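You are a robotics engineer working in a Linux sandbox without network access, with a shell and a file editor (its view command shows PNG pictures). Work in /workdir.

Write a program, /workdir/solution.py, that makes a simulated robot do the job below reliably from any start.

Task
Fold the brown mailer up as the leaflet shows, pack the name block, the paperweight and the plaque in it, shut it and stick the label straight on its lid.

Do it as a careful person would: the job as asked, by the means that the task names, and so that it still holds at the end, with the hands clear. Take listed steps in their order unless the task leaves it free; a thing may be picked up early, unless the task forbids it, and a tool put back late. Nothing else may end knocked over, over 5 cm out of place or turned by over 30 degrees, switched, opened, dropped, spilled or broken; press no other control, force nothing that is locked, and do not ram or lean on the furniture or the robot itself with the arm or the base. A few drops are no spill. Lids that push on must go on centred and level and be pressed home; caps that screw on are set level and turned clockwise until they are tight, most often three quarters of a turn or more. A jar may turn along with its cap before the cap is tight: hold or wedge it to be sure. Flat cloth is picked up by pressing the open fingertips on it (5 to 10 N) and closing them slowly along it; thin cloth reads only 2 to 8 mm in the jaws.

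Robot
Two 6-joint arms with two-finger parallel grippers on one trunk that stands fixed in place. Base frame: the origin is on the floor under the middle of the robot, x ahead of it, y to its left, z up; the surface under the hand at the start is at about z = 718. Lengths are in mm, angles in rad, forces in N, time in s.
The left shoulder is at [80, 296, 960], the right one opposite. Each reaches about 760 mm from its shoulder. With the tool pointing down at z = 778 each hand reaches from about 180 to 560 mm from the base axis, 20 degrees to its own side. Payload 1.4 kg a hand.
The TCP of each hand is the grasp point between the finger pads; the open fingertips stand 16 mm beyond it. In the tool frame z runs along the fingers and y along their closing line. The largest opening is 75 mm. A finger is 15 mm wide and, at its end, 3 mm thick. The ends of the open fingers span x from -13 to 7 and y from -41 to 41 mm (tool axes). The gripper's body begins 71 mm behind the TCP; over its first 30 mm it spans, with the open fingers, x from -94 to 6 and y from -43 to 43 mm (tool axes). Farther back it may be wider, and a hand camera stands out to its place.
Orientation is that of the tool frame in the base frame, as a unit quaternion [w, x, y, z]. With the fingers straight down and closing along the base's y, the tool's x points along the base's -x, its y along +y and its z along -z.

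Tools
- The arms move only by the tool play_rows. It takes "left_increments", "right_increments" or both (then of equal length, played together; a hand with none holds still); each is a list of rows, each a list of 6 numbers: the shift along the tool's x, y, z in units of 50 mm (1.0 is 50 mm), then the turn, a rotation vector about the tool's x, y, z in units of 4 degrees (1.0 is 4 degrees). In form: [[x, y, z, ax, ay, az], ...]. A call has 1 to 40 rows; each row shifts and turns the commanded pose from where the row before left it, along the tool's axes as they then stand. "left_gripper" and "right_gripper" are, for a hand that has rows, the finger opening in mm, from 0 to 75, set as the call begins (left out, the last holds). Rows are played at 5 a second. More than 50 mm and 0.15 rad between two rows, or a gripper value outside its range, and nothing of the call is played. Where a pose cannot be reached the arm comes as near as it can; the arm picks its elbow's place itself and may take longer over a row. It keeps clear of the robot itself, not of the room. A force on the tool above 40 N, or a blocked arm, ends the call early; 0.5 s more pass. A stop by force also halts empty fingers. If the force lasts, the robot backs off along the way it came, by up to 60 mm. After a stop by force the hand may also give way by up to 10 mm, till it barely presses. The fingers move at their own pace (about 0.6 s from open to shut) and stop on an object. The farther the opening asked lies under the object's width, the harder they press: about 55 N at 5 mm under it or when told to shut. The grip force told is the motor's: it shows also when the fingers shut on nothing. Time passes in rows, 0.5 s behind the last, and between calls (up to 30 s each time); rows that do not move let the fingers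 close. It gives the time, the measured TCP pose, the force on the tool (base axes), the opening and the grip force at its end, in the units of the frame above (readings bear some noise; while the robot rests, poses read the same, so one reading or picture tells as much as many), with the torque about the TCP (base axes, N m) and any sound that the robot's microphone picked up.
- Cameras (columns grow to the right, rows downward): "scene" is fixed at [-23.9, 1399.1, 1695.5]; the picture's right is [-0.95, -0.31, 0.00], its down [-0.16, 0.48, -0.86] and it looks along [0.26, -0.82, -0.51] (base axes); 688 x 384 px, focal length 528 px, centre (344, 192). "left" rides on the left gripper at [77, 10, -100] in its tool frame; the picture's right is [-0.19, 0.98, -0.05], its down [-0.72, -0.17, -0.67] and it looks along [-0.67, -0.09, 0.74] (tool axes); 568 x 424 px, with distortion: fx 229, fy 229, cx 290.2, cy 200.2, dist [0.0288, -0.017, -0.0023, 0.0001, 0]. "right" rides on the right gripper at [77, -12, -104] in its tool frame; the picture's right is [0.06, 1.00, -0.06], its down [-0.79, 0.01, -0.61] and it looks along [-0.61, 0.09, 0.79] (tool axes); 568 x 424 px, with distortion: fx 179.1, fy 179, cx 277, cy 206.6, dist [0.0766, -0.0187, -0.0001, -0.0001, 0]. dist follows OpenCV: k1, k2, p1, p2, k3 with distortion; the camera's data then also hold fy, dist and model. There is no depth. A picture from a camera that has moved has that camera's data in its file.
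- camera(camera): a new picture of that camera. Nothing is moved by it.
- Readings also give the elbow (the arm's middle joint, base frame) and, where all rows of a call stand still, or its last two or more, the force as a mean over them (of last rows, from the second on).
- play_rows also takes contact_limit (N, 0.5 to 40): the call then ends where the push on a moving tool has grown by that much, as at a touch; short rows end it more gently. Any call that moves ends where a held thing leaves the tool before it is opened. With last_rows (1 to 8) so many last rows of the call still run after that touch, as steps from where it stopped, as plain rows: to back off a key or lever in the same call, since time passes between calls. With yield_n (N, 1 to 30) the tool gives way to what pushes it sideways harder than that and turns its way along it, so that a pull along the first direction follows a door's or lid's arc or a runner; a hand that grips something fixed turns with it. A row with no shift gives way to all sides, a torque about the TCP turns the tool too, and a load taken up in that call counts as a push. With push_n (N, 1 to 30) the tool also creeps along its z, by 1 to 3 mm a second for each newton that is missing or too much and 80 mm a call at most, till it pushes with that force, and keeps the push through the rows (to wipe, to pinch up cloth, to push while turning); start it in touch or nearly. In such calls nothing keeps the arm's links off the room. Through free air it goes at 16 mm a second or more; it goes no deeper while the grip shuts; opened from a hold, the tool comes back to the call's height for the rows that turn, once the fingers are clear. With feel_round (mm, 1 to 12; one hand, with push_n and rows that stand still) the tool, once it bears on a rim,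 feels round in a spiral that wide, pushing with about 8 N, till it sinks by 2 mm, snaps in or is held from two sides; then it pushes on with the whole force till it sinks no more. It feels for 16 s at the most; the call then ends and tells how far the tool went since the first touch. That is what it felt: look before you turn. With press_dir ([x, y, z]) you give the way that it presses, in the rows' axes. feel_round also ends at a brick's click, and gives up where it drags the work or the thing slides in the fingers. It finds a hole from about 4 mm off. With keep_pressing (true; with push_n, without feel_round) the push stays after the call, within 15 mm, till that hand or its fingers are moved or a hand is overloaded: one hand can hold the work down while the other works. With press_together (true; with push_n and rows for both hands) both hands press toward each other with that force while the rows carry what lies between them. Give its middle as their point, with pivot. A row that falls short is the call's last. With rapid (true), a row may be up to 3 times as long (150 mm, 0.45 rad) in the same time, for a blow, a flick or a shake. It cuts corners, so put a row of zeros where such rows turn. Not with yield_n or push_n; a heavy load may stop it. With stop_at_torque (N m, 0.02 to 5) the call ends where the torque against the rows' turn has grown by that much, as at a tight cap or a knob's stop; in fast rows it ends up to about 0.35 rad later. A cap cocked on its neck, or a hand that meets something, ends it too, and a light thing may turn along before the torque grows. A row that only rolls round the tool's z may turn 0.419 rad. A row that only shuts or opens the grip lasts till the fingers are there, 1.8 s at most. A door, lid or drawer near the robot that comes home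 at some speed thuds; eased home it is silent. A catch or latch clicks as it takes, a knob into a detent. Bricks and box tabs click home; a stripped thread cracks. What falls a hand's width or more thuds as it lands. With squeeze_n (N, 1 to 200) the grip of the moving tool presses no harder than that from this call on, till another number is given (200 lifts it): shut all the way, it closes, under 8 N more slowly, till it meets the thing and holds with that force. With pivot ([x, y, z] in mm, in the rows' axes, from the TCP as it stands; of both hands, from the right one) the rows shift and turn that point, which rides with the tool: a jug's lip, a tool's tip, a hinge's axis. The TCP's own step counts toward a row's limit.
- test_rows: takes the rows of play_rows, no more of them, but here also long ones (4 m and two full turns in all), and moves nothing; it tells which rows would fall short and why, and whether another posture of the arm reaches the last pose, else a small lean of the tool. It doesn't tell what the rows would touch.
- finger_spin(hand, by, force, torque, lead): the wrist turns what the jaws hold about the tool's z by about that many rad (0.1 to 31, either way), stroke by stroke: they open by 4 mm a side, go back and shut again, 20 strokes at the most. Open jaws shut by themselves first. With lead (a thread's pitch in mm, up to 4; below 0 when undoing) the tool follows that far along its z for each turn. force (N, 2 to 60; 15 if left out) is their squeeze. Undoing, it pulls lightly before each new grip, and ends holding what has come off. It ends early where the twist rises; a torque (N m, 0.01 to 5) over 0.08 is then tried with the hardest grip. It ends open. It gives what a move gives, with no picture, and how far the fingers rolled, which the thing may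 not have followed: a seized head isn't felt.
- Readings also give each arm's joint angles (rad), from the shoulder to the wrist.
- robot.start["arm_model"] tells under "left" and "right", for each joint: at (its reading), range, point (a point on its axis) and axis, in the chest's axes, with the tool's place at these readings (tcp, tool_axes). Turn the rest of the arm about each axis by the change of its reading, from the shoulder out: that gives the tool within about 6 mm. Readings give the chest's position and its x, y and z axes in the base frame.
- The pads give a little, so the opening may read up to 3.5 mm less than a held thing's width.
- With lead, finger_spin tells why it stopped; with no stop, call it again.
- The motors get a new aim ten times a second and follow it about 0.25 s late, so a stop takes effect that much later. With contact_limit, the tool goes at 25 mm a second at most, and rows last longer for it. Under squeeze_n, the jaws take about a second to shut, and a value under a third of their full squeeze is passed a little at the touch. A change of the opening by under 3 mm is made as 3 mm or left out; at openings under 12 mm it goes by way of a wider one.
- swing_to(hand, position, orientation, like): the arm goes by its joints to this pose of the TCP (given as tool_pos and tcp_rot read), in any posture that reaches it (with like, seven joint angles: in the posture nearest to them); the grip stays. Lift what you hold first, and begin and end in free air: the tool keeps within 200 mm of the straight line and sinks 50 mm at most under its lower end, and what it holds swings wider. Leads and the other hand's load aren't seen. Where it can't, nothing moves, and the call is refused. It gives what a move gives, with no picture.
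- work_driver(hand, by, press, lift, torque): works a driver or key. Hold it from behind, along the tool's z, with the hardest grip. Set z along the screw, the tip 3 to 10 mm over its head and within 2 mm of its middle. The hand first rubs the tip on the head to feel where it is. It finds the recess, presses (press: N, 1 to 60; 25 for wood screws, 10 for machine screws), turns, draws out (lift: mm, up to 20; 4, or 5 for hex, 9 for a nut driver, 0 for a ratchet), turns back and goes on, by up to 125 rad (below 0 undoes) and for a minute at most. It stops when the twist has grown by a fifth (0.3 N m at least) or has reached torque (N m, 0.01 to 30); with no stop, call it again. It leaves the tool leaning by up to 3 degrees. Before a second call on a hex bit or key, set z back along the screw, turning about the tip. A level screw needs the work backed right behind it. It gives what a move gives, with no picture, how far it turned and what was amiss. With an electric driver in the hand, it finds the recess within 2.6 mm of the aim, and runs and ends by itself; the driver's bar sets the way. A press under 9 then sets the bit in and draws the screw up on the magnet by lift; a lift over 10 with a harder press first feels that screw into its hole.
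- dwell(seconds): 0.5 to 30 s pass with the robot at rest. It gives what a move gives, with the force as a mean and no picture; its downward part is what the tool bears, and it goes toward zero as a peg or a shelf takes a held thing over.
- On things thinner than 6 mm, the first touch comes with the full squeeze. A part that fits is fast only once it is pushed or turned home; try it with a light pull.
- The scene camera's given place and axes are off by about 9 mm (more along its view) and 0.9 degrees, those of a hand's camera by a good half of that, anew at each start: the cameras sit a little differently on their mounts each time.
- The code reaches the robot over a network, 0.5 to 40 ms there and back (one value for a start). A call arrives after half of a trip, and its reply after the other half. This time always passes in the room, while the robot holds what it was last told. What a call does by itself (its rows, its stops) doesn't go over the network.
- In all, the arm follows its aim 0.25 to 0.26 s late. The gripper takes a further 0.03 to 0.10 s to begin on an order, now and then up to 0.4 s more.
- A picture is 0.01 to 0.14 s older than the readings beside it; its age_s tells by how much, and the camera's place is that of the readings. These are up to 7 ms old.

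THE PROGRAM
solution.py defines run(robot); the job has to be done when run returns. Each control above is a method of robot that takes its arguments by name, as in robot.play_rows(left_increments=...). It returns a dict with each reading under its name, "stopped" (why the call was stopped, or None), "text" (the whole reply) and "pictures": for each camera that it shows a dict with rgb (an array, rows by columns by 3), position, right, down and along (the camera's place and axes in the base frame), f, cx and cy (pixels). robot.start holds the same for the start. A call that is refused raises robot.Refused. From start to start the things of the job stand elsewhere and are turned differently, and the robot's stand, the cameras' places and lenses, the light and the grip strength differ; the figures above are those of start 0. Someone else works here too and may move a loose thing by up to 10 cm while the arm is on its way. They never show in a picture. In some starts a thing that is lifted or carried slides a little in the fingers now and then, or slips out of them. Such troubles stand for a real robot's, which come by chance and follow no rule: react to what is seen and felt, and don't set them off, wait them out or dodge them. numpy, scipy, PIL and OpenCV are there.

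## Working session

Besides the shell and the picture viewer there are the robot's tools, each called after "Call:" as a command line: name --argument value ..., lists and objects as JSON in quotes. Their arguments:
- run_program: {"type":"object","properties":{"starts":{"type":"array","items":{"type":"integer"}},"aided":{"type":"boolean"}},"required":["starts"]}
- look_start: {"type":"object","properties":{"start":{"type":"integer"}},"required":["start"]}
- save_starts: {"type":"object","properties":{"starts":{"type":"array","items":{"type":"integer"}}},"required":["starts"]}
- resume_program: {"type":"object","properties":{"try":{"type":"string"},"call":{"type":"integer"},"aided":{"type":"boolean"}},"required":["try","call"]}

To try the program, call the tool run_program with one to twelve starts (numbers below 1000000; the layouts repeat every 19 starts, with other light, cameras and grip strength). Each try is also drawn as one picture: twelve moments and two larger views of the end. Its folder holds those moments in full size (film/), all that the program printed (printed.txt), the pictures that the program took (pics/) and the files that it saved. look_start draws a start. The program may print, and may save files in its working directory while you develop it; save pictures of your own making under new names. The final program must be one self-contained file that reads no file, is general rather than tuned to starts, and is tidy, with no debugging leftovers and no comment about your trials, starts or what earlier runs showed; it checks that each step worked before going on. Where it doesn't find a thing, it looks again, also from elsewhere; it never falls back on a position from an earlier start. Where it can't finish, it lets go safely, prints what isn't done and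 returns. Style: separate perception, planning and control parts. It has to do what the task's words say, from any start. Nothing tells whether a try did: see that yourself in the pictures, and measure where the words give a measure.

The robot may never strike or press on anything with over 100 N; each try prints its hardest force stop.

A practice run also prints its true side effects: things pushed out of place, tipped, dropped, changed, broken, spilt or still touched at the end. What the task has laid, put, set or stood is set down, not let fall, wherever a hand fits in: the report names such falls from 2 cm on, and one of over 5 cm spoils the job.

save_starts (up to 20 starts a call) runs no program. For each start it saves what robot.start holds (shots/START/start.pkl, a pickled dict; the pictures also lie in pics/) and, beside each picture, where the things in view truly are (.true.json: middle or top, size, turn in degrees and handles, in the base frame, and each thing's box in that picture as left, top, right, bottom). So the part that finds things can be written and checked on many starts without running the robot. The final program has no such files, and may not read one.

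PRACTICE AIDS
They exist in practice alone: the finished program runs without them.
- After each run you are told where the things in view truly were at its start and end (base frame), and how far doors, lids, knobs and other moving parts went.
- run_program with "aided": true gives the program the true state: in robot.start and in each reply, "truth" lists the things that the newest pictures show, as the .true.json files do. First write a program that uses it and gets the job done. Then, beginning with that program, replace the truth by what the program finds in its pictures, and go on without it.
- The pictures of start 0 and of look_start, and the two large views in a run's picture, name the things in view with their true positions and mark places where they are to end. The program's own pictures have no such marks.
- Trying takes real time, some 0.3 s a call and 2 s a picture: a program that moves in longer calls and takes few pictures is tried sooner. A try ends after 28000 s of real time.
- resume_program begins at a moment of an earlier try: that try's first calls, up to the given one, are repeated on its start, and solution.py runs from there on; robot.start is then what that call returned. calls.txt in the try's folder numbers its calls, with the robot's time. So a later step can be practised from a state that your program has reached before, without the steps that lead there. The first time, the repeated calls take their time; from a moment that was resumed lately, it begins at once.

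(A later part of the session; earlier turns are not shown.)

```bash
cd /workdir; cat src/hands.py
```

```text
from motion import *

# ======================================================================================================
# Control: looking round, and working in a thing's frame
# ======================================================================================================

SURVEY_JOINTS = ((-.25, -.1, 1.85, 1.42), (-.25, -.25, 1.85, 1.15), (.7, -.25, 1.85, 1.15), (.45, .15, 1.55, 1.42),
                 (-.9, -.1, 1.85, 1.3), (.1, .3, 1.3, 1.2), (.9, .1, 1.6, 1.4), (-1.4, -.1, 1.85, 1.3))
TABLE_FRICTION = .58
CAMERA_PLACE = np.array([77, 0, -102.])


def azimuth_to_shoulder(hand, point):
    return np.arctan2(*(SHOULDER[hand] - point)[1::-1]) / DEG


def aimed_at(target, distance, R, aim=22):
    """The pose in which a tool's camera has the target clear of the fingers."""
    return frame(R, target - R @ (CAMERA_PLACE + distance * turn(1, -aim * DEG)[:, 2]))


class Eyes:
    """Takes the hands' cameras to where they see what is needed."""

    def __init__(self, arms, scene):
        self.arms, self.scene, self.belief = arms, scene, scene.belief

    def within_reach(self, hand, poses, berth=20):
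        q, margin = inverse(hand, poses)
        arm = balls(hand, q, 75)
        return (margin > .12) & (clearance(*arm, self.scene.obstacles()) > berth) & (
            apart(arm, self.arms.balls(OTHER[hand])) > 15 + berth)

    def look_at(self, hand, target, distance, azimuth=None, lean=0):
        """A picture of the target, from as near to that side as the arm allows."""
        azimuth = azimuth_to_shoulder(hand, target) if azimuth is None else azimuth
        choices = sorted(product(range(-120, 121, 20), (0, 15, 30, 45), (0, -35, 35, -70, 70), (1, 1.25, 1.6)),
                         key=lambda c: abs(c[0]) + 1.5 * abs(c[1] - lean) + abs(c[2]) / 2 + 150 * c[3])
        poses = np.array([aimed_at(target, distance * farther, leaning(azimuth + swing, by, azimuth + swing + roll))
                          for swing, by, roll, farther in choices])
        possible = self.within_reach(hand, poses)
        if not possible.any():
            return None
        self.arms.travel(hand, poses[possible.argmax()], 75)
        return self.arms.view(hand)

    def look_round(self, postures):
        views = []
        for azimuth, *pitches in postures:
            for hand in HANDS:
                self.arms.travel(hand, forward(hand, np.array([-SIDE[hand] * azimuth, *pitches, 0, 0]))[0], 75)
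                views.append(self.arms.view(hand))
                self.belief.see_fingertips(views[-1])
        return views

    def survey(self):
        """Finds everything on the table."""
        views = []
        for postures in (SURVEY_JOINTS[:4], SURVEY_JOINTS[4:]):
            views += self.look_round(postures)
            first = self.belief.discover_mailer(views[4:])
            if first is None:
                continue
            for view in reversed(views):
                if view is not first:
                    self.belief.refind_mailer(view, 50, 9)
            self.scene.find_fixtures(views)
            self.calibrate()
            self.scene.find_fixtures(views)
            if all([self.scene.find_item(name, views) for name in ITEMS]) and self.scene.feeder is not None:
                return
        raise Setback('the mailer, the label or a thing to be packed is nowhere to be seen')

    def calibrate(self):
        """Learns the arms' errors from pictures of the flat blank in postures that differ widely."""
        random, middle = np.random.default_rng(0), apply(self.belief.box, (0, 50, 0))
        for hand in HANDS:
            self.arms.park(OTHER[hand])
            home = azimuth_to_shoulder(hand, middle)
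            poses = np.array([aimed_at(middle + random.normal(0, 40, 3) * [1, 1, 0], random.uniform(190, 280),
                                       leaning(*random.uniform((-80, 0, -90), (80, 50, 90)) + [home, 0, home]))
                              for _ in range(400)])
            poses = poses[self.within_reach(hand, poses, 45)]
            q = inverse(hand, poses)[0]
            chosen = [norm(q - q.mean(0)).argmin()]
            while len(chosen) < 6:
                chosen.append(norm(q[:, None] - q[chosen]).min(1).argmax())
            for i in sorted(chosen, key=lambda i: q[i, 5]):
                self.arms.travel(hand, poses[i], 75)
                view = self.arms.view(hand)
                self.belief.see_fingertips(view)
                self.belief.see_mailer(view)

    def glance(self, hand):
        return self.belief.see_mailer(self.arms.view(hand), reaches=(6, 3, 3))

    def inspect(self):
        """Measures the mailer's place and folds anew."""
        middle = apply(self.belief.box, (0, 40, 30))
        views = [self.look_at(hand, middle, 260, 140 * SIDE[hand], 15) for hand in HANDS]
        return [view for view in views if view]

    def locate_item(self, name):
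        """Finds an item anew: where it last was, or else anywhere."""
        for postures in (SURVEY_JOINTS[:4], SURVEY_JOINTS, ()):
            spot = level(self.scene.items[name], self.belief.table)[:3, 3]
            hand = min(HANDS, key=lambda hand: norm(SHOULDER[hand] - spot))
            self.arms.park(OTHER[hand])
            view = self.look_at(hand, spot, 240)
            if view and self.spot_item(name, view, 130):
                return
            self.scene.find_item(name, self.look_round(postures))
        raise Setback(f'the {name} is nowhere to be seen')

    def locate_label(self, hand):
        T = level(self.scene.feeder, self.belief.table + FEEDER_HEIGHT)
        for distance, swing in ((190, 0), (240, 50), (240, -50)):
            view = self.look_at(hand, T[:3, 3], distance, self.scene.feeder[2] - 90 + swing)
            if view:
                found, share = measure_label(self.belief, view, T, (10, 10, 4, 1, 1, 10))
                if share > .7:
                    self.scene.feeder = place_of(found)
                    return
        raise Setback('there is no label on the feeder')

    def spot_item(self, name, view, reach):
        steps = np.arange(-reach, reach + 1, 8)
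        if not self.scene.find_item(name, [view], self.scene.items[name][:2] + grid(steps, steps)):
            return False
        self.scene.items[name], _ = measure_item(self.belief, view, ITEMS[name], self.scene.items[name],
                                                 self.belief.table)
        return True


class Hand:
    """One hand at work in a thing's frame, which a mirror of -1 turns left for right."""

    def __init__(self, eyes, name, mirror=1, partner=None, origin=None):
        self.eyes, self.arms, self.name, self.mirror, self.partner = eyes, eyes.arms, name, mirror, partner
        self.origin = eyes.belief.box if origin is None else origin
        self.angles = eyes.belief.angles if mirror > 0 else swap_sides(eyes.belief.angles)
        self.gripping = self.engaged = False

    def reach(self, key, gap=None):
        self.arms.travel(self.name, placed(key, self.origin, self.mirror).pose, gap)
        self.engaged = True

    def look(self):
        self.eyes.glance(self.name)
        self.origin = self.eyes.belief.box

    def go(self, *keys, gap=None, braced=False, **options):
        """With braced, the partner takes up most of the sideways force."""
        stops = [{self.name: placed(key, self.origin, self.mirror)} for key in keys]
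        if braced:
            holding = self.arms.goal[self.partner]
            for stop in stops:
                stop[self.partner] = Key(holding.pose, holding.force * Z - stop[self.name].force * [.7, .7, 0])
        if gap is not None:
            options[self.name + '_gripper'] = gap
            self.gripping &= gap == 0
        self.arms.play(stops or [{self.name: self.arms.goal[self.name]}], **options)

    def grip(self, squeeze, least, most):
        self.gripping = True
        self.go(gap=0, hold=5, squeeze_n=squeeze)
        self.expect(least <= self.arms.reading[self.name].gap <= most, 'the fingers missed their hold')

    def release(self, gap):
        self.arms.loads.pop(self.name, None)
        self.go(gap=gap, hold=3)

    def drag(self, path):
        """Takes the mailer along a path of places: carried if it is gripped, else slid under the fingers."""
        held = self.arms.goal[self.name]
        poses = level(path, 2 * self.gripping) @ inv(level(path[0], 0)) @ held.pose
        tips = apply(poses, [fingertip(side * self.arms.reading[self.name].gap / 2) for side in (-1, 1)])
        friction = TABLE_FRICTION * -held.force[2] * unit(np.gradient(tips, axis=0)).mean(1)
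        self.arms.play([{self.name: Key(T, held.force + push)} for T, push in zip(poses, friction)], hold=1)

    def wait(self, seconds):
        self.arms.call('dwell', seconds=seconds)

    def miss(self):
        """From where the fingertips should be to where they are."""
        return apply(self.arms.pose(self.name), fingertip()) - apply(self.arms.goal[self.name].pose, fingertip())

    def feel_height(self):
        """Takes the height at which the pressing finger has stopped for the true one."""
        self.origin = shift(0, 0, np.clip(self.miss()[2] + .5, -4, 4)) @ self.origin

    @staticmethod
    def expect(condition, trouble):
        if not condition:
            raise Setback(trouble)

    def leave(self):
        if self.engaged:
            self.engaged = False
            T = self.arms.goal[self.name].pose
            self.arms.play([{self.name: Key(T)}])
            if self.gripping:
                self.release(min(self.arms.reading[self.name].gap + 20, 75))
            self.arms.play([{self.name: Key(shift(0, 0, up) @ T @ shift(0, 0, -back))}
                            for up, back in ((5, 0), (30, 5), (35, 30))], squeeze_n=200)


class ItemHand(Hand):
    """A hand on its way to a loose item."""

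    def __init__(self, eyes, name, item, place):
        super().__init__(eyes, name, origin=level(place, eyes.belief.table))
        self.item, self.planned = item, place

    def look(self):
        self.expect(self.eyes.spot_item(self.item, self.arms.view(self.name), 32), f'the {self.item} has gone')
        change = self.eyes.scene.items[self.item] - self.planned
        change[2] = wrap(change[2], 180) * (ITEMS[self.item].corner_count == 4)
        self.expect(norm(change) < 25, f'the {self.item} has moved')
        self.origin = level(self.planned + change, self.eyes.belief.table)


class LabelHand(Hand):
    """A hand on its way to the label feeder."""

    def __init__(self, eyes, name):
        super().__init__(eyes, name, origin=level(eyes.scene.feeder, eyes.belief.table + FEEDER_HEIGHT))

    def look(self):
        T, share = measure_label(self.eyes.belief, self.arms.view(self.name), self.origin, (10, 10, 4, 1, 1, 10))
        if share > .6:
            self.origin = level(place_of(T), T[2, 3])
```

```bash
cd /workdir; cat src/folds.py
```

```text
from hands import *

# ======================================================================================================
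# Control: what a hand does to the mailer, in the mailer's frame and for its right side
# ======================================================================================================

PRY_GAP, CREASE_TIME = 40, 8


def at(point, R, force=(0, 0, 0), offset=0):
    return Key(tool_at(np.asarray(point, float), R, offset), np.asarray(force, float))


def raised(key, height):
    return Key(shift(0, 0, height) @ key.pose)


def backed(key, distance):
    return Key(key.pose @ shift(0, 0, -distance))


def bearing(key, newtons):
    return Key(key.pose, -newtons * Z)


def across(toward, lean, camera, tilt):
    """A tool that closes along an azimuth and leans that way, then tilts toward its camera (1: at the left)."""
    return leaning(toward, lean, toward + 90 * camera) @ turn(1, -tilt * DEG)


class Crease:
    """Puts a fingertip on the outer face of a panel that hinges on the floor."""

    def __init__(self, name, along, camera, tilt):
        self.outward, self.camera, self.tilt = PANELS[name].outward, camera, tilt
        self.origin = PANELS[name].hinge + along * abs(np.cross(Z, self.outward))

    def key(self, fold, radius, lean, gap=0, push=0, lift=0, down=0, above=0):
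        out, normal = (np.cos(a * DEG) * self.outward + np.sin(a * DEG) * Z for a in (fold, fold + 90))
        R = across(np.arctan2(self.outward[1], self.outward[0]) / DEG, lean, self.camera, self.tilt)
        return at(self.origin + radius * out - HALF_CARD * normal + (above + self.tilt / 15) * Z, R,
                  lift * normal - push * out - down * Z, self.camera * (gap / 2 if gap else -2.5))


def touch(hand, key, force):
    """Comes down on a key, ever more slowly, and presses there."""
    hand.go(*(raised(key, height) for height in (12, 8, 6, 4, 2, 0)), bearing(key, force / 2), bearing(key, force),
            hold=1)


def pin(hand, point, R, force, gap=0):
    key = at((*point, HALF_CARD)[:3], R)
    hand.reach(raised(key, 30), gap)
    hand.look()
    touch(hand, key, force)


def grip_wall(hand, point, R, force):
    key = at(point, R)
    hand.reach(raised(key, 45), 32)
    hand.look()
    hand.go(key)
    hand.grip(40, 1, 14)
    hand.go(bearing(key, force))


def grip_ears(hand, lean):
    """Pinches the ends of both ears and presses them down, which pulls the front and back wall upright."""
    if hand.angles['back'] < 77:
        def on_ear(fold, force=0):
            T = about(PANELS['back'].hinge, X, fold - 90) @ at((85, 17, 12), leaning(-90, 40, -90)).pose
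            return Key(T, -force * Z)

        hand.reach(backed(on_ear(hand.angles['back']), 60), 24)
        hand.look()
        hand.go(on_ear(hand.angles['back']))
        hand.grip(20, 1, 9)
        hand.go(on_ear(84, 4), on_ear(93, 4), on_ear(95, 8), hold=10)
        hand.go(on_ear(93))
        hand.go(gap=24, hold=2)
    else:
        hand.reach(at((85, 0, 68), leaning(-90, lean, -90)), 30)
        hand.look()
    key = at((85, 5, 8), leaning(-90, lean, -90))
    hand.go(raised(key, 9))
    hand.grip(22, 1, 9)
    hand.go(*(bearing(raised(key, height), force)
              for height, force in ((8, 5), (6, 9), (4, 13), (2, 13), (0, 13), (0, 13), (0, 7))), hold=1)
    hand.go(gap=0, hold=1, squeeze_n=200)


def pry(hand, crease, radius, angle, leans, pushes, lift, bow=0):
    """Lifts a flat panel by the friction of one finger pad on its cut edge."""
    def key(fold=0, out=0, **load):
        share = fold / angle
        return crease.key(fold, radius + out - bow * share ** 2, np.interp(share, (0, 1), leans), PRY_GAP, **load)

    hand.reach(key(out=9, above=30), PRY_GAP)
    hand.look()
    touch(hand, key(out=7), 7)
    hand.feel_height()
    hand.go(key(out=7, down=2), *(key(push=push, down=2 + .3 * push) for push in np.linspace(0, pushes[0], 3)),
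            hold=1, braced=True)
    folds = np.r_[np.arange(3) / radius / DEG, np.linspace(4 / radius / DEG, angle, 10)]
    hand.go(*(key(fold, push=np.interp(fold, (0, angle), pushes), lift=lift * min(1, fold / 15)) for fold in folds),
            braced=True)
    miss = norm(hand.miss())
    hand.go(key(angle), key(angle * .7), key(angle * .4), key(angle * .4, 14), braced=True)
    hand.expect(miss < 14, 'the finger slipped off the edge')


def pry_front(hand, tilt):
    crease = Crease('front', 40, 1, tilt)
    if hand.angles['front'] < 5:
        pry(hand, crease, 54, 30, (7, 7), (14, 14), 4)
    pry(hand, crease, 54, 64, (18, 33), (9, 3), 3.5)


def fold_front(hand, tilt):
    def key(fold, lift=0):
        return crease.key(fold, 45, np.interp(fold, (70, 140), (50, 40)), lift=lift)

    crease, rest = Crease('front', 40, 1, tilt), hand.angles['front']
    hand.reach(crease.key(max(rest - 25, 0), 85, 50, above=25), 0)
    hand.look()
    hand.go(crease.key(max(rest - 12, 8), 62, 50), *(key(fold, 5) for fold in np.linspace(rest, 144, 14)))
    hand.wait(CREASE_TIME + 2)
    hand.go(*map(key, range(140, 59, -20)), crease.key(40, 80, 50))


def fold_back(hand, tilt):
    """Lifts the lid's far edge, slips in under it, and pushes the back wall over."""
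    def key(fold, radius, torque=0):
        return crease.key(fold, radius, np.interp(fold, (70, 140), (55, 10)), lift=torque / radius)

    crease, rest = Crease('back', 10, -1, tilt), hand.angles['back']
    if rest + hand.angles['lid'] < 6:
        pry(hand, crease, 207, 36, (20, 20), (7, 6), 1.2, bow=5)
        hand.go(crease.key(0, 224, 50, above=30), gap=0)
    else:
        hand.reach(crease.key(0, 224, 50, above=30), 0)
        hand.look()
    if rest < 20:
        hand.go(crease.key(0, 218, 50, above=12), crease.key(0, 213, 50, above=4),
                crease.key(0, 203, 50, push=1, above=4), crease.key(2, 195, 50, push=3, above=4),
                crease.key(8, 175, 55, push=2))
        hand.go(*(key(fold, 155 + fold / 5, 240) for fold in range(15, 76, 10)), step=20, hold=8)
    hand.go(key(45, 160), key(36, 120), key(36, 80), key(38, 48),
            *(key(fold, 50, 240) for fold in (*range(45, 140, 10), 143)), step=20)
    hand.wait(CREASE_TIME + 2)
    hand.go(*(key(fold, 52) for fold in range(140, 59, -20)), crease.key(30, 130, 52))


def fold_ear(hand, end, R):
    name = f'right {end} ear'

    def key(fold, radius=36, off=5, load=0):
        T = panel_frame(name, {**hand.angles, name: fold})
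        y = PANELS[end].outward[1] * np.interp(fold, (45, 90, 140), (80, 69, 62))
        return at(apply(T, (85 + radius, y, -off)), R, load * T[:3, 2])

    hand.reach(key(0, 40, 18), 0)
    hand.look()
    hand.go(*(key(fold, load=min(2.5, fold / 15)) for fold in (*range(0, 136, 15), 143)))
    hand.wait(CREASE_TIME)
    hand.go(*map(key, range(130, 39, -15)))


def raise_side(hand, tilt, lean):
    crease = Crease('right outer', -27, -1, tilt)
    if hand.angles['right outer'] < 5:
        pry(hand, crease, 116.5, 45, (12, 12), (7, 4.5), 1.5)
        hand.go(crease.key(0, 134, 38, above=40), gap=0)
    else:
        hand.reach(crease.key(0, 134, 38, above=40), 0)
        hand.look()
    hand.go(crease.key(0, 132, lean, above=15), crease.key(0, 127, lean, above=6),
            crease.key(0, 110, lean, push=1, above=6), crease.key(10, 100, lean, push=1),
            *(crease.key(fold, 100, np.interp(fold, (40, 80), (lean, 30)), lift=1.5) for fold in (20, 35, 50, 65)))


def fold_side(hand, tilt, first_lean, lean):
    """Raises the side, rolls it over the ears with one finger, and pinches it till its tabs click."""
    def key(x, z, gap, inward=0, down=0, toward=-90):
        return at((x, -3, z), leaning(toward, lean, -90), (-inward, 0, -down), gap / 2 + 1.5)

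    raise_side(hand, tilt, first_lean)
    hand.go(key(100, 98, 0, 1.5, toward=-55), squeeze_n=200)
    hand.go(key(76, 98, 50, 2, toward=-70), key(58, 88, 50, 2, 2), key(50, 72, 50, 2, 3), key(48, 59, 50, 0, 4),
            key(50, 42, 50, 0, 4), gap=50)
    for x, z, gap, down in ((55.5, 33, 38, 4), (64, 22, 27, 4), (74, 15, 16, 3), (80, 13, 6, 3)):
        hand.go(key(x, z, gap, 0, down), gap=gap, hold=1)
    hand.go(key(69, 15, 30), gap=30, hold=3)
    hand.go(key(69, 70, 30))
    hand.go(key(79, 66, 0), gap=0, hold=2)
    hand.go(key(79, 57, 0), key(79, 57, 0, 0, 16), hold=2)


def bend_by_grip(hand, keys, back, time):
    """Takes a flap by its faces at the first key, bends it through the others, and eases it back."""
    hand.reach(backed(keys[0], 50), 30)
    hand.look()
    hand.go(keys[0])
    hand.grip(35, 1, 9)
    hand.go(*keys, hold=1)
    hand.wait(time)
    hand.go(*back)
    hand.go(gap=30, hold=2)
    hand.go(backed(back[-1], 50))


def bend_wing(hand, slant):
    def key(fold):
        T = panel_frame('right wing', {**hand.angles, 'right wing': fold})
        return Key(T @ tool_at(np.array([101, 160.5, 0]), axes(-heading(90 - slant), X)))

    bend_by_grip(hand, [key(fold) for fold in np.linspace(hand.angles['right wing'], 100, 11)],
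                 [key(fold) for fold in range(90, 54, -7)], 5)


def crimp_wing(hand, lean):
    """Straddles the lid from the side, which sweeps the wing in, and squeezes the two together."""
    def key(gap, inward=34, off=2, push=0):
        point = apply(panel_frame('lid', hand.angles), (77 - inward, 153.5, -off))
        return at(point, leaning(0, lean, 0), -push * X, -gap / 2)

    hand.reach(key(38, -48, 8), 38)
    hand.look()
    hand.go(*(key(38, inward, 7, 4) for inward in (-10, 10, 34)), step=12, hold=1)
    for gap in (24, 14):
        hand.go(key(gap), gap=gap, hold=3, squeeze_n=20)
    hand.wait(CREASE_TIME)
    hand.go(key(66, 34, 7), gap=66, hold=2)
    hand.go(key(66, -25, 7), step=15)


def bend_tuck(hand, slant):
    def key(lid, tuck, down=0):
        T = panel_frame('tuck', {**hand.angles, 'lid': lid, 'tuck': tuck})
        return Key(T @ tool_at(np.array([45, 242, 0]), axes(-heading(90 - slant), X)), -down * Z)

    bend_by_grip(hand, [key(hand.angles['lid'], hand.angles['tuck']), key(-8, 45), key(-15, 85, 2), key(-28, 104, 3)],
                 [key(-22, 80), key(-16, 62)], CREASE_TIME)


def shut_lid(hand, tilt):
    """Cradles the corner of lid and tuck flap between the fingers, and leads the flap in behind the front."""
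    def key(fold, load, gap=33):
        pitch = max(0, fold - 33) if gap == 33 else 0
        behind = gap * np.sin((23 + fold - pitch) * DEG) / np.sin(113 * DEG) - 2.3 if gap == 33 else 26
        point = apply(panel_frame('lid', {'back': 90, 'lid': fold}), (5, 212 - behind, -HALF_CARD))
        return at(point, across(-90, pitch, 1, tilt), (0, -.2 * load * (fold < 80), -load), -gap / 2)

    rest = min(hand.angles['lid'], 60)
    hand.reach(raised(key(rest - 3, 0), 45), 33)
    hand.look()
    hand.go(*(key(fold, 4) for fold in np.linspace(rest, 72, 12)), step=8)
    hand.go(key(74, 3, 42), gap=42, hold=1)
    hand.go(key(82, 3, 42), key(90, 3, 42), key(90, 8, 42), step=6, hold=1)
    hand.expect(hand.miss()[2] < 8, 'the lid does not go down')
    hand.wait(CREASE_TIME)
```

```bash
cd /workdir; cat src/steps.py src/planner.py
```

```text
from loads import *

# ======================================================================================================
# Planning: the steps of the job, and the ways in which each can be done
# ======================================================================================================

Step = namedtuple('Step', 'name subject least result ways')
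Handle = namedtuple('Handle', 'role drag')
# For each item: its spot in the mailer, the closing direction, the lean, and the cameras' sides with tilts.
PACKING = {'name block': ((-20, 24), -90, 20, ((-1, 0), (-1, 15), (1, 15), (1, 30), (-1, 30))),
           'paperweight': ((43, -3), -90, 10, ((1, 0), (1, 15), (-1, 15), (-1, 25))),
           'plaque': ((-22, -17), 0, 0, ((-1, 30), (-1, 38)))}


class Role:
    """What one hand does in a step; risk tells how far that is from the preferred way to do it."""

    def __init__(self, hand, mirror, action, *arguments, risk=0):
        self.hand, self.mirror, self.action, self.arguments, self.risk = hand, mirror, action, arguments, risk

    def act(self, actor):
        self.action(actor, *self.arguments)


def roles(hand, mirror, action, *choices):
    """An action with every combination of its arguments, which are listed from the preferred one on."""
    return [Role(hand, mirror, action, *(value for _, value in picks), risk=sum(rank for rank, _ in picks))
            for picks in product(*map(enumerate, choices))]


def risk_of(way):
    return sum(role.risk for role in way)


def wall_ways(action, point, leans, force):
    """One hand works on the front or the back wall while the other pins the floor down."""
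    ways = []
    for hand, mirror in product(HANDS, (1, -1)):
        holders = [role for camera in (1, -1) for role in roles(
            OTHER[hand], mirror, pin, [point], [across(-90, lean, camera, tilt) for lean, tilt in leans], [force])]
        ways += product(roles(hand, mirror, action, (0, 15, 30)), holders)
    return ways


def side_steps(hand):
    """The steps for the side of the mailer that this hand has before it."""
    mirror, other = -SIDE[hand], OTHER[hand]
    on_floor = roles(other, -mirror, pin, [(25, 0)], [leaning(0, lean, 0) for lean in (35, 25, 45)], [10], [50])
    on_front = roles(other, -mirror, grip_wall, [(50, -53.5, 27)], [leaning(0, lean, 0) for lean in (45, 35, 55)], [9])
    on_side = (roles(other, -mirror, grip_ears, (35, 25)) if hand == 'right' else
               roles(other, -mirror, grip_wall, [(84.5, 0, 25)], [leaning(-90, lean, -90) for lean in (30, 20)], [7]))

    def step(name, part, least, result, action, choices, holders):
        return Step(name.format(hand), f'{hand} {part}', least, {f'{hand} {k}': v for k, v in result.items()},
                    list(product(roles(hand, mirror, action, *choices), holders)))

    return ([step(f'fold the {{}} {end} ear', f'{end} ear', 66, {f'{end} ear': 80}, fold_ear,
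                  ([end], [leaning(toward, 49, camera + roll) for roll in (0, 20)]), on_floor)
             for end, toward, camera in (('front', -10, -125), ('back', -30, -133))],
            [step('roll the {} side in', 'inner', 75, {'outer': 90, 'top': 90, 'inner': 90, 'front ear': 89,
                                                      'back ear': 89}, fold_side, ((0, 15), (50, 44, 38), (28, 20)), on_side)],
            [step('bend the {} wing', 'wing', 35, {'wing': 55}, bend_wing, [(50, 65)], on_front),
             step('crimp the {} wing', 'wing', 84, {'wing': 92}, crimp_wing, [(55, 65)], on_front)])


def packing_step(name):
    spot, toward, lean, styles = PACKING[name]
    return Step(f'pack the {name}', name, None, {},
                [(Role(hand, 1, set_down, item_grasp(name, toward, *style), np.r_[spot, HALF_CARD], lean),)
                 for hand, style in product(HANDS, styles)])


def parking_roles(name):
    return [Role(hand, 1, set_down, item_grasp(name, toward, 1, tilt), np.zeros(3), 0, risk=abs(tilt) / 15)
            for tilt, toward, hand in product((0, 20, 40, 55, -15, -30), (90, 0), HANDS)
            if toward or ITEMS[name].size[0] < 60]


def label_step(peelings):
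    ways = []
    for hand in HANDS:
        pressers = [Role(OTHER[hand], 1, press_label, leaning(toward, lean, toward))
                    for lean, toward in product((30, 45), 90 - SIDE[hand] * np.array([90, 55, 120]))]
        ways += product(pressers, [Role(hand, 1, lay_label, swing, camera, slope, risk=(abs(swing) + slope) / 10)
                                   for (peeler, swing, camera), slope in product(peelings, (42, 52)) if peeler == hand])
    return Step('stick the label on', 'label', None, {}, ways)


def job_steps(peelings):
    """All steps in their order, given the roles by which the label can be had from its feeder."""
    walls = [Step('pry the front wall up', 'front', 11, {'front': 20},
                  wall_ways(pry_front, (40, 30), list(product((-20, -8), (0, 20, 40))), 22)),
             Step('fold the back wall', 'back', 68, {'back': 81, 'lid': 15},
                  wall_ways(fold_back, (10, -38), list(product([52], (0, 15, 30))), 18)),
             Step('fold the front wall', 'front', 72, {'front': 83},
                  wall_ways(fold_front, (40, 14), list(product([0], (20, 35, 50))), 18))]
    ears, sides, wings = (right + left for right, left in zip(side_steps('right'), side_steps('left')))
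    tuck_ways = [way for hand in HANDS for way in product(
        roles(hand, -SIDE[hand], bend_tuck, (45, 60)),
        roles(OTHER[hand], SIDE[hand], grip_wall, [(50, -53.5, 27)], [leaning(0, lean, 0) for lean in (45, 55)], [9]))]
    return [*walls, *ears, *sides, *map(packing_step, PACKING), *wings,
            Step('bend the tuck flap', 'tuck', 45, {'tuck': 58, 'lid': -4}, tuck_ways),
            Step('shut the lid', 'lid', 85, {'lid': 92, 'tuck': 88},
                 [(role,) for hand in HANDS for role in roles(hand, -SIDE[hand], shut_lid, (15, 30))]),
            label_step(peelings)]


def handles(angles):
    """The holds by which one hand can move the mailer; drag tells how hard they make it to turn on the spot."""
    def pressing(point, towards, drag):
        return [Handle(role, drag) for hand, mirror in product(HANDS, (1, -1)) for role in roles(
            hand, mirror, pin, [point], [leaning(toward, lean, toward) for lean in (12, 32) for toward in towards],
            [16], [75])]

    if angles['lid'] > 60:
        return pressing((0, 0, 55), (0, -45, -90, 45), 350)
    if angles['front'] > 60:
        return [Handle(role, 0) for hand, mirror in product(HANDS, (1, -1)) for role in roles(
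            hand, mirror, grip_wall, [apply(panel_frame('front', angles), (30, -81, 0))],
            [across(-90, 92 - angles['front'], 1, tilt) for tilt in (0, 20, 40)], [0])]
    holds = pressing((176, 0), (0, 25, -25, 180), 110) + pressing((115, 0), (0, 25, -25, 180), 120)
    if angles['back'] + angles['lid'] < 5:
        holds += pressing((0, 81), (90, 65, -65, -90), 250) + pressing((0, 236), (90, 70, -70, -90), 180)
        holds += pressing((0, 0), (0, 45, -45), 350)
    return holds
from steps import *

# ======================================================================================================
# Planning: where the mailer has to lie for each step, and how it gets there
# ======================================================================================================

PLACES = grid(np.arange(220, 561, 20), np.arange(-260, 321, 20), np.arange(-180, 180, 10))
PLACE_STEP, PLACE_UNITS = PLACES[1, 1, 1] - PLACES[0, 0, 0], np.array([1, 1, 200 * DEG])
NEIGHBOURS = grid(*[(-1, 0, 1)] * 3)
STRIDES = norm(NEIGHBOURS * PLACE_STEP * PLACE_UNITS)
AMPLE, MOVE_COST, NEVER = 20, 200, 1e6


class Ghost:
    """Stands in for a hand, and only notes where an action would take it."""

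    def __init__(self, angles):
        self.angles, self.track, self.gap = angles, [], 0

    def reach(self, key, gap=None):
        self.go(key, gap=gap)

    def go(self, *keys, gap=None, **_):
        self.gap = self.gap if gap is None else gap
        self.track += [(key, self.gap) for key in keys]

    def grip(self, *_):
        self.gap = 0

    def miss(self):
        return np.zeros(3)

    def __getattr__(self, _):
        return lambda *_: None


def rehearse(role, angles):
    """The keys of a role that differ enough to need a check each, with the fingers' gap; the last one first."""
    ghost = Ghost(angles if role.mirror > 0 else swap_sides(angles))
    role.act(ghost)
    traits = np.array([np.r_[apply(key.pose, [fingertip(), -WRIST_TO_TCP]).ravel(), 4 * key.force, gap]
                       for key, gap in ghost.track])
    chosen = [len(traits) - 1]
    while (distance := norm(traits[:, None] - traits[chosen]).min(1)).max() > 35:
        chosen.append(distance.argmax())
    return [ghost.track[i] for i in chosen]


def nearest_cell(place):
    offsets = PLACES - place
    offsets[..., 2] = wrap(offsets[..., 2])
    return np.unravel_index(norm(offsets * PLACE_UNITS).argmin(), PLACES.shape[:3])


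def descend(start, cost, toll):
    """The path of places along which the cost falls most steeply."""
    cell, moves = nearest_cell(start), NEIGHBOURS.reshape(-1, 3).astype(int)
    path = [np.r_[PLACES[cell][:2], start[2] + wrap(PLACES[cell][2] - start[2])]]
    while True:
        around = (cell + moves) % cost.shape
        onward = (cost + toll)[tuple(around.T)] + STRIDES.ravel()
        if onward.min() > cost[cell] + .01:
            break
        cell = tuple(around[onward.argmin()])
        path.append(path[-1] + moves[onward.argmin()] * PLACE_STEP)
    path = np.array([start, *path[1:-1], path[-1]])
    path[1:-1] = (path[:-2] + path[1:-1] + path[2:]) / 3
    return resample(path, norm(np.diff(path, axis=0) * PLACE_UNITS), 12)


def alike(name, places):
    """For each place of an item, those that can't be told from it."""
    return places[..., None, :] + np.outer(np.arange(0, 360, 180 if ITEMS[name].corner_count == 4 else 20), Z)


class Planner:
    def __init__(self, scene):
        self.scene, self.belief = scene, scene.belief
        self.known_maps = {}

    def role_ease(self, role, angles, origins, solids=None):
        """The room to spare (mm; below 0: impossible) for a role at many origins, and its postures there."""
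        ease, postures = np.full(len(origins), float(AMPLE)), []
        offsets, fixtures = self.belief.state[ARM[role.hand][:6]] * DEG, solids or self.scene.fixtures()
        for key, gap in rehearse(role, angles):
            live, q = ease > 0, np.zeros((len(origins), 6))
            T, force = placed(key, origins[live], role.mirror)
            q[live], margin = inverse(role.hand, T)
            asked = loaded(role.hand, q[live], force) - offsets
            margin = np.minimum(margin, np.minimum(asked - LIMITS[0], LIMITS[1] - asked).min(-1) - .03)
            tips = apply(T, [fingertip()])[:, 0]
            borne = np.where(tips[:, 2] < self.belief.table + 5, self.scene.over_table(tips) - 8 - gap / 2, AMPLE)
            ease[live] = np.min([ease[live], 150 * margin, borne], 0)
            postures.append((q, gap))
        for q, gap in postures:
            live = ease > 0
            centres, radii = balls(role.hand, q[live], gap)
            above = (centres[..., 2] - radii)[:, 2 * len(FINGER_BALLS):].min(-1) - self.belief.table
            ease[live] = np.min([ease[live], clearance(centres, radii, fixtures) - 5, 3 * above], 0)
        return ease, postures

    def way_eases(self, ways, angles, origins, enough=np.inf):
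        """The room to spare for each way (one role, or a worker and a holder) at each origin."""
        known = {role: self.role_ease(role, angles, origins) for role in {role for way in ways for role in way}}
        eases = np.array([np.min([known[role][0] for role in way], 0) for way in ways])
        served = np.zeros(len(origins), bool)
        for ease, (worker, *holders) in zip(eases, ways):
            ease[served] = 0
            for holder, (q, gap) in product(holders, known[worker][1]):
                live, (held, held_gap) = ease > 0, known[holder][1][0]
                if live.any():
                    distance = apart(balls(worker.hand, q[live], gap), balls(holder.hand, held[live], held_gap))
                    ease[live] = np.minimum(ease[live], 3 * distance)
            served |= ease > enough
        return eases

    def best_way(self, ways, tried):
        """The easiest way as things stand now, or None; ways that have been tried count for less."""
        eases = self.way_eases(ways, self.belief.angles, self.belief.box[None])[:, 0]
        merit = np.where(eases > 0, np.minimum(eases, 6 + eases / 10) - [risk_of(way) + 2 * tried[way] for way in ways], -NEVER)
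        return ways[merit.argmax()] if eases.max() > 0 else None

    def mailer_rim(self, places, angles):
        points = folded(panel_frames(np.eye(4), angles), EDGE_PANEL, EDGE_POINT)[EDGE_BEYOND < 0]
        return apply(level(places, self.belief.box[2, 3]), points[::4])

    def maps(self, step, angles):
        """For all places: the mailer's distance from fixtures and from falling, and the step's least risk."""
        if step.name not in self.known_maps:
            boxes = level(PLACES, self.belief.box[2, 3])
            room = np.minimum(clearance(self.mailer_rim(PLACES, angles), 0, self.scene.fixtures()),
                              self.scene.over_table(apply(boxes, corners(np.array([150, 90, 0])))).min(-1))
            ways, risk = sorted(step.ways, key=risk_of), np.full(room.shape, NEVER)
            risk[room > 10] = np.where(self.way_eases(ways, angles, boxes[room > 10], 6).T > 6,
                                       [risk_of(way) for way in ways], NEVER).min(1)
            self.known_maps[step.name] = room, risk
        return self.known_maps[step.name]

    def itinerary(self, steps):
        """Paths for the mailer: one to a place that suits the first step, then those that later steps need."""
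        angles, stages = self.belief.angles, []
        for step in steps:
            stages.append((*self.maps(step, angles), MOVE_COST * (5 if angles['lid'] > 60 else 1)))
            angles = {**angles, **step.result}
        if stages[0][1].min() == NEVER:
            raise Setback(f'there is no room to {steps[0].name}')
        rim_points = self.mailer_rim(PLACES, self.belief.angles)
        crowding = sum(clearance(rim_points, 0, [item]) < 15 for item in self.scene.item_solids())
        ahead, tables = np.zeros(PLACES.shape[:3]), []
        for room, risk, move_cost in reversed(stages):
            doubt = 1 - ndimage.uniform_filter((risk < NEVER) * 1., 3, mode=('constant', 'constant', 'wrap'))
            there = ahead + 20 * risk + 300 * doubt + 2 * np.clip(35 - room, 0, None)
            toll = 25 * crowding + 10 * np.clip(20 - room, 0, None) + 1
            toll[[0, -1]] = toll[:, [0, -1]] = NEVER
            via = there
            for _ in range(40):
                via = np.minimum(via, ndimage.grey_erosion(via + toll, structure=-STRIDES, mode='wrap'))
            ahead = np.minimum(there, via + move_cost) - there.min()
            tables.insert(0, (via, toll, there > via + move_cost))
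        place, paths = self.belief.state[PLACE], []
        for cost, toll, worth_moving in tables:
            if not paths or worth_moving[nearest_cell(place)]:
                paths.append(descend(place, cost, toll))
                place = paths[-1][-1]
        return paths

    def best_handle(self, path, tried):
        """The number and role of the hold that gets the mailer farthest along a path, and that part of it."""
        boxes, angles = level(path, self.belief.box[2, 3]), self.belief.angles
        options = []
        for number, handle in enumerate(handles(angles)):
            ease = self.role_ease(handle.role, angles, boxes)[0]
            count = np.r_[ease > 3, False].argmin()
            if count > 1:
                tips = placed(rehearse(handle.role, angles)[0][0], boxes[:count], handle.role.mirror).pose[:, :3, 3]
                twist = handle.drag * abs(np.diff(path[:count, 2])) * DEG
                grip = np.minimum(1, (norm(np.diff(tips, axis=0)) + 1) / (twist + 1)).sum()
                options.append((grip * .6 ** tried[number] + ease[:count].min() / AMPLE, number, handle, count))
        if not options:
            raise Setback('neither hand can move the mailer')
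        _, number, handle, count = max(options, key=lambda option: option[0])
        return number, handle.role, path[:count]

    def items_in_the_way(self, way, path):
        """The loose things that the hands or the mailer would touch."""
        angles, boxes = self.belief.angles, level(path, self.belief.box[2, 3])
        swept = [balls(role.hand, q, gap) for role in way for q, gap in self.role_ease(role, angles, boxes)[1]]
        names = []
        for name, item in zip(self.scene.items, self.scene.item_solids()):
            distances = clearance(self.mailer_rim(path, angles), 0, [item])
            if distances.min() < min(distances[0] - 5, 8) or min(clearance(*arm, [item]).min() for arm in swept) < 5:
                names.append(name)
        return names

    def pick_eases(self, name, putter, places):
        """The room to spare for taking or leaving an item at some places, held as a role that sets it down."""
        solids = (self.scene.fixtures() + self.scene.item_solids(but=name)
                  + [panel for panel in panel_solids(self.belief.box, self.belief.angles)
                     if panel[0][2, 3] > self.belief.table + 8])
        origins = level(places.reshape(-1, 3), self.belief.table)
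        picker = Role(putter.hand, 1, pick_up, putter.arguments[0])
        return self.role_ease(picker, {}, origins, solids)[0].reshape(places.shape[:-1])

    def best_pick(self, name, putters):
        """Of some roles that set an item down, the one for which it is easiest to get, and its place; or None."""
        places = alike(name, self.scene.items[name])
        eases = np.array([self.pick_eases(name, putter, places) for putter in putters])
        putter, place = np.unravel_index(eases.argmax(), eases.shape)
        return (putters[putter], places[place]) if eases.max() > 1 else None

    def distance_from_mailer(self, spots, places):
        shadow = folded(panel_frames(np.eye(4), self.belief.angles), FACE_PANEL, FACE_POINT)[::3]
        return spatial.KDTree(apply(level(places, 0), shadow)[..., :2].reshape(-1, 2)).query(spots[:, :2])[0]

    def best_parking(self, name, packers, paths):
        """A role that puts an item aside, and the places from and to which it takes it; or None.

        The new place is clear of the first path; if it can be, also of the others, and handy for a packer."""
        spots = self.scene.spots(25)
        spots = np.c_[spots, np.full(len(spots), self.belief.table + 10)]
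        others = self.scene.fixtures() + self.scene.item_solids(but=name)
        spots = spots[np.min([self.scene.over_table(spots), clearance(spots[:, None], 0, others),
                              self.distance_from_mailer(spots, paths[0])], 0) > 55]
        places = spots[:, None] * [1, 1, 0] + np.outer(np.arange(0, 360, 20), Z)
        starts = alike(name, self.scene.items[name])
        handy = np.max([self.pick_eases(name, packer, places) for packer in packers], 0).clip(0, 12)
        handy = np.max([np.roll(handy, round(yaw / 20), 1) for yaw in (starts - starts[0])[:, 2]], 0)
        merit = (self.distance_from_mailer(spots, np.vstack(paths))[:, None].clip(0, 170) + 6 * handy
                 + clearance(spots[:, None], 0, others)[:, None].clip(0, 120) / 2
                 - norm((places - starts[0])[..., :2]) / 10)
        options = []
        for putter in parking_roles(name):
            taking = self.pick_eases(name, putter, starts)
            if taking.max() > 1 and (leaving := self.pick_eases(name, putter, places)).max(initial=0) > 6:
                worth = np.where(leaving > 6, merit + 2 * leaving, -NEVER) + 5 * taking.max() - 10 * putter.risk
                options.append((worth.max(), putter, starts[taking.argmax()], places.reshape(-1, 3)[worth.argmax()]))
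        return max(options, key=lambda option: option[0])[1:] if options else None

    def peelings(self):
        """For each hand, swing and camera side that allow it, the role that takes the label off its feeder."""
        origin, solids = level([self.scene.feeder], self.belief.table + FEEDER_HEIGHT), self.scene.fixtures(False)
        eases = {role: self.role_ease(role, {}, origin, solids)[0][0] for hand in HANDS
                 for role in roles(hand, 1, peel_label, (0, 20, -20, 35, 45), (1, -1), (27, 17, 37, 47, 55))}
        enough = np.clip(max(eases.values()) - 2, 0, 8)
        return {(role.hand, *role.arguments[:2]): role for role in reversed(eases) if eases[role] > enough}
```

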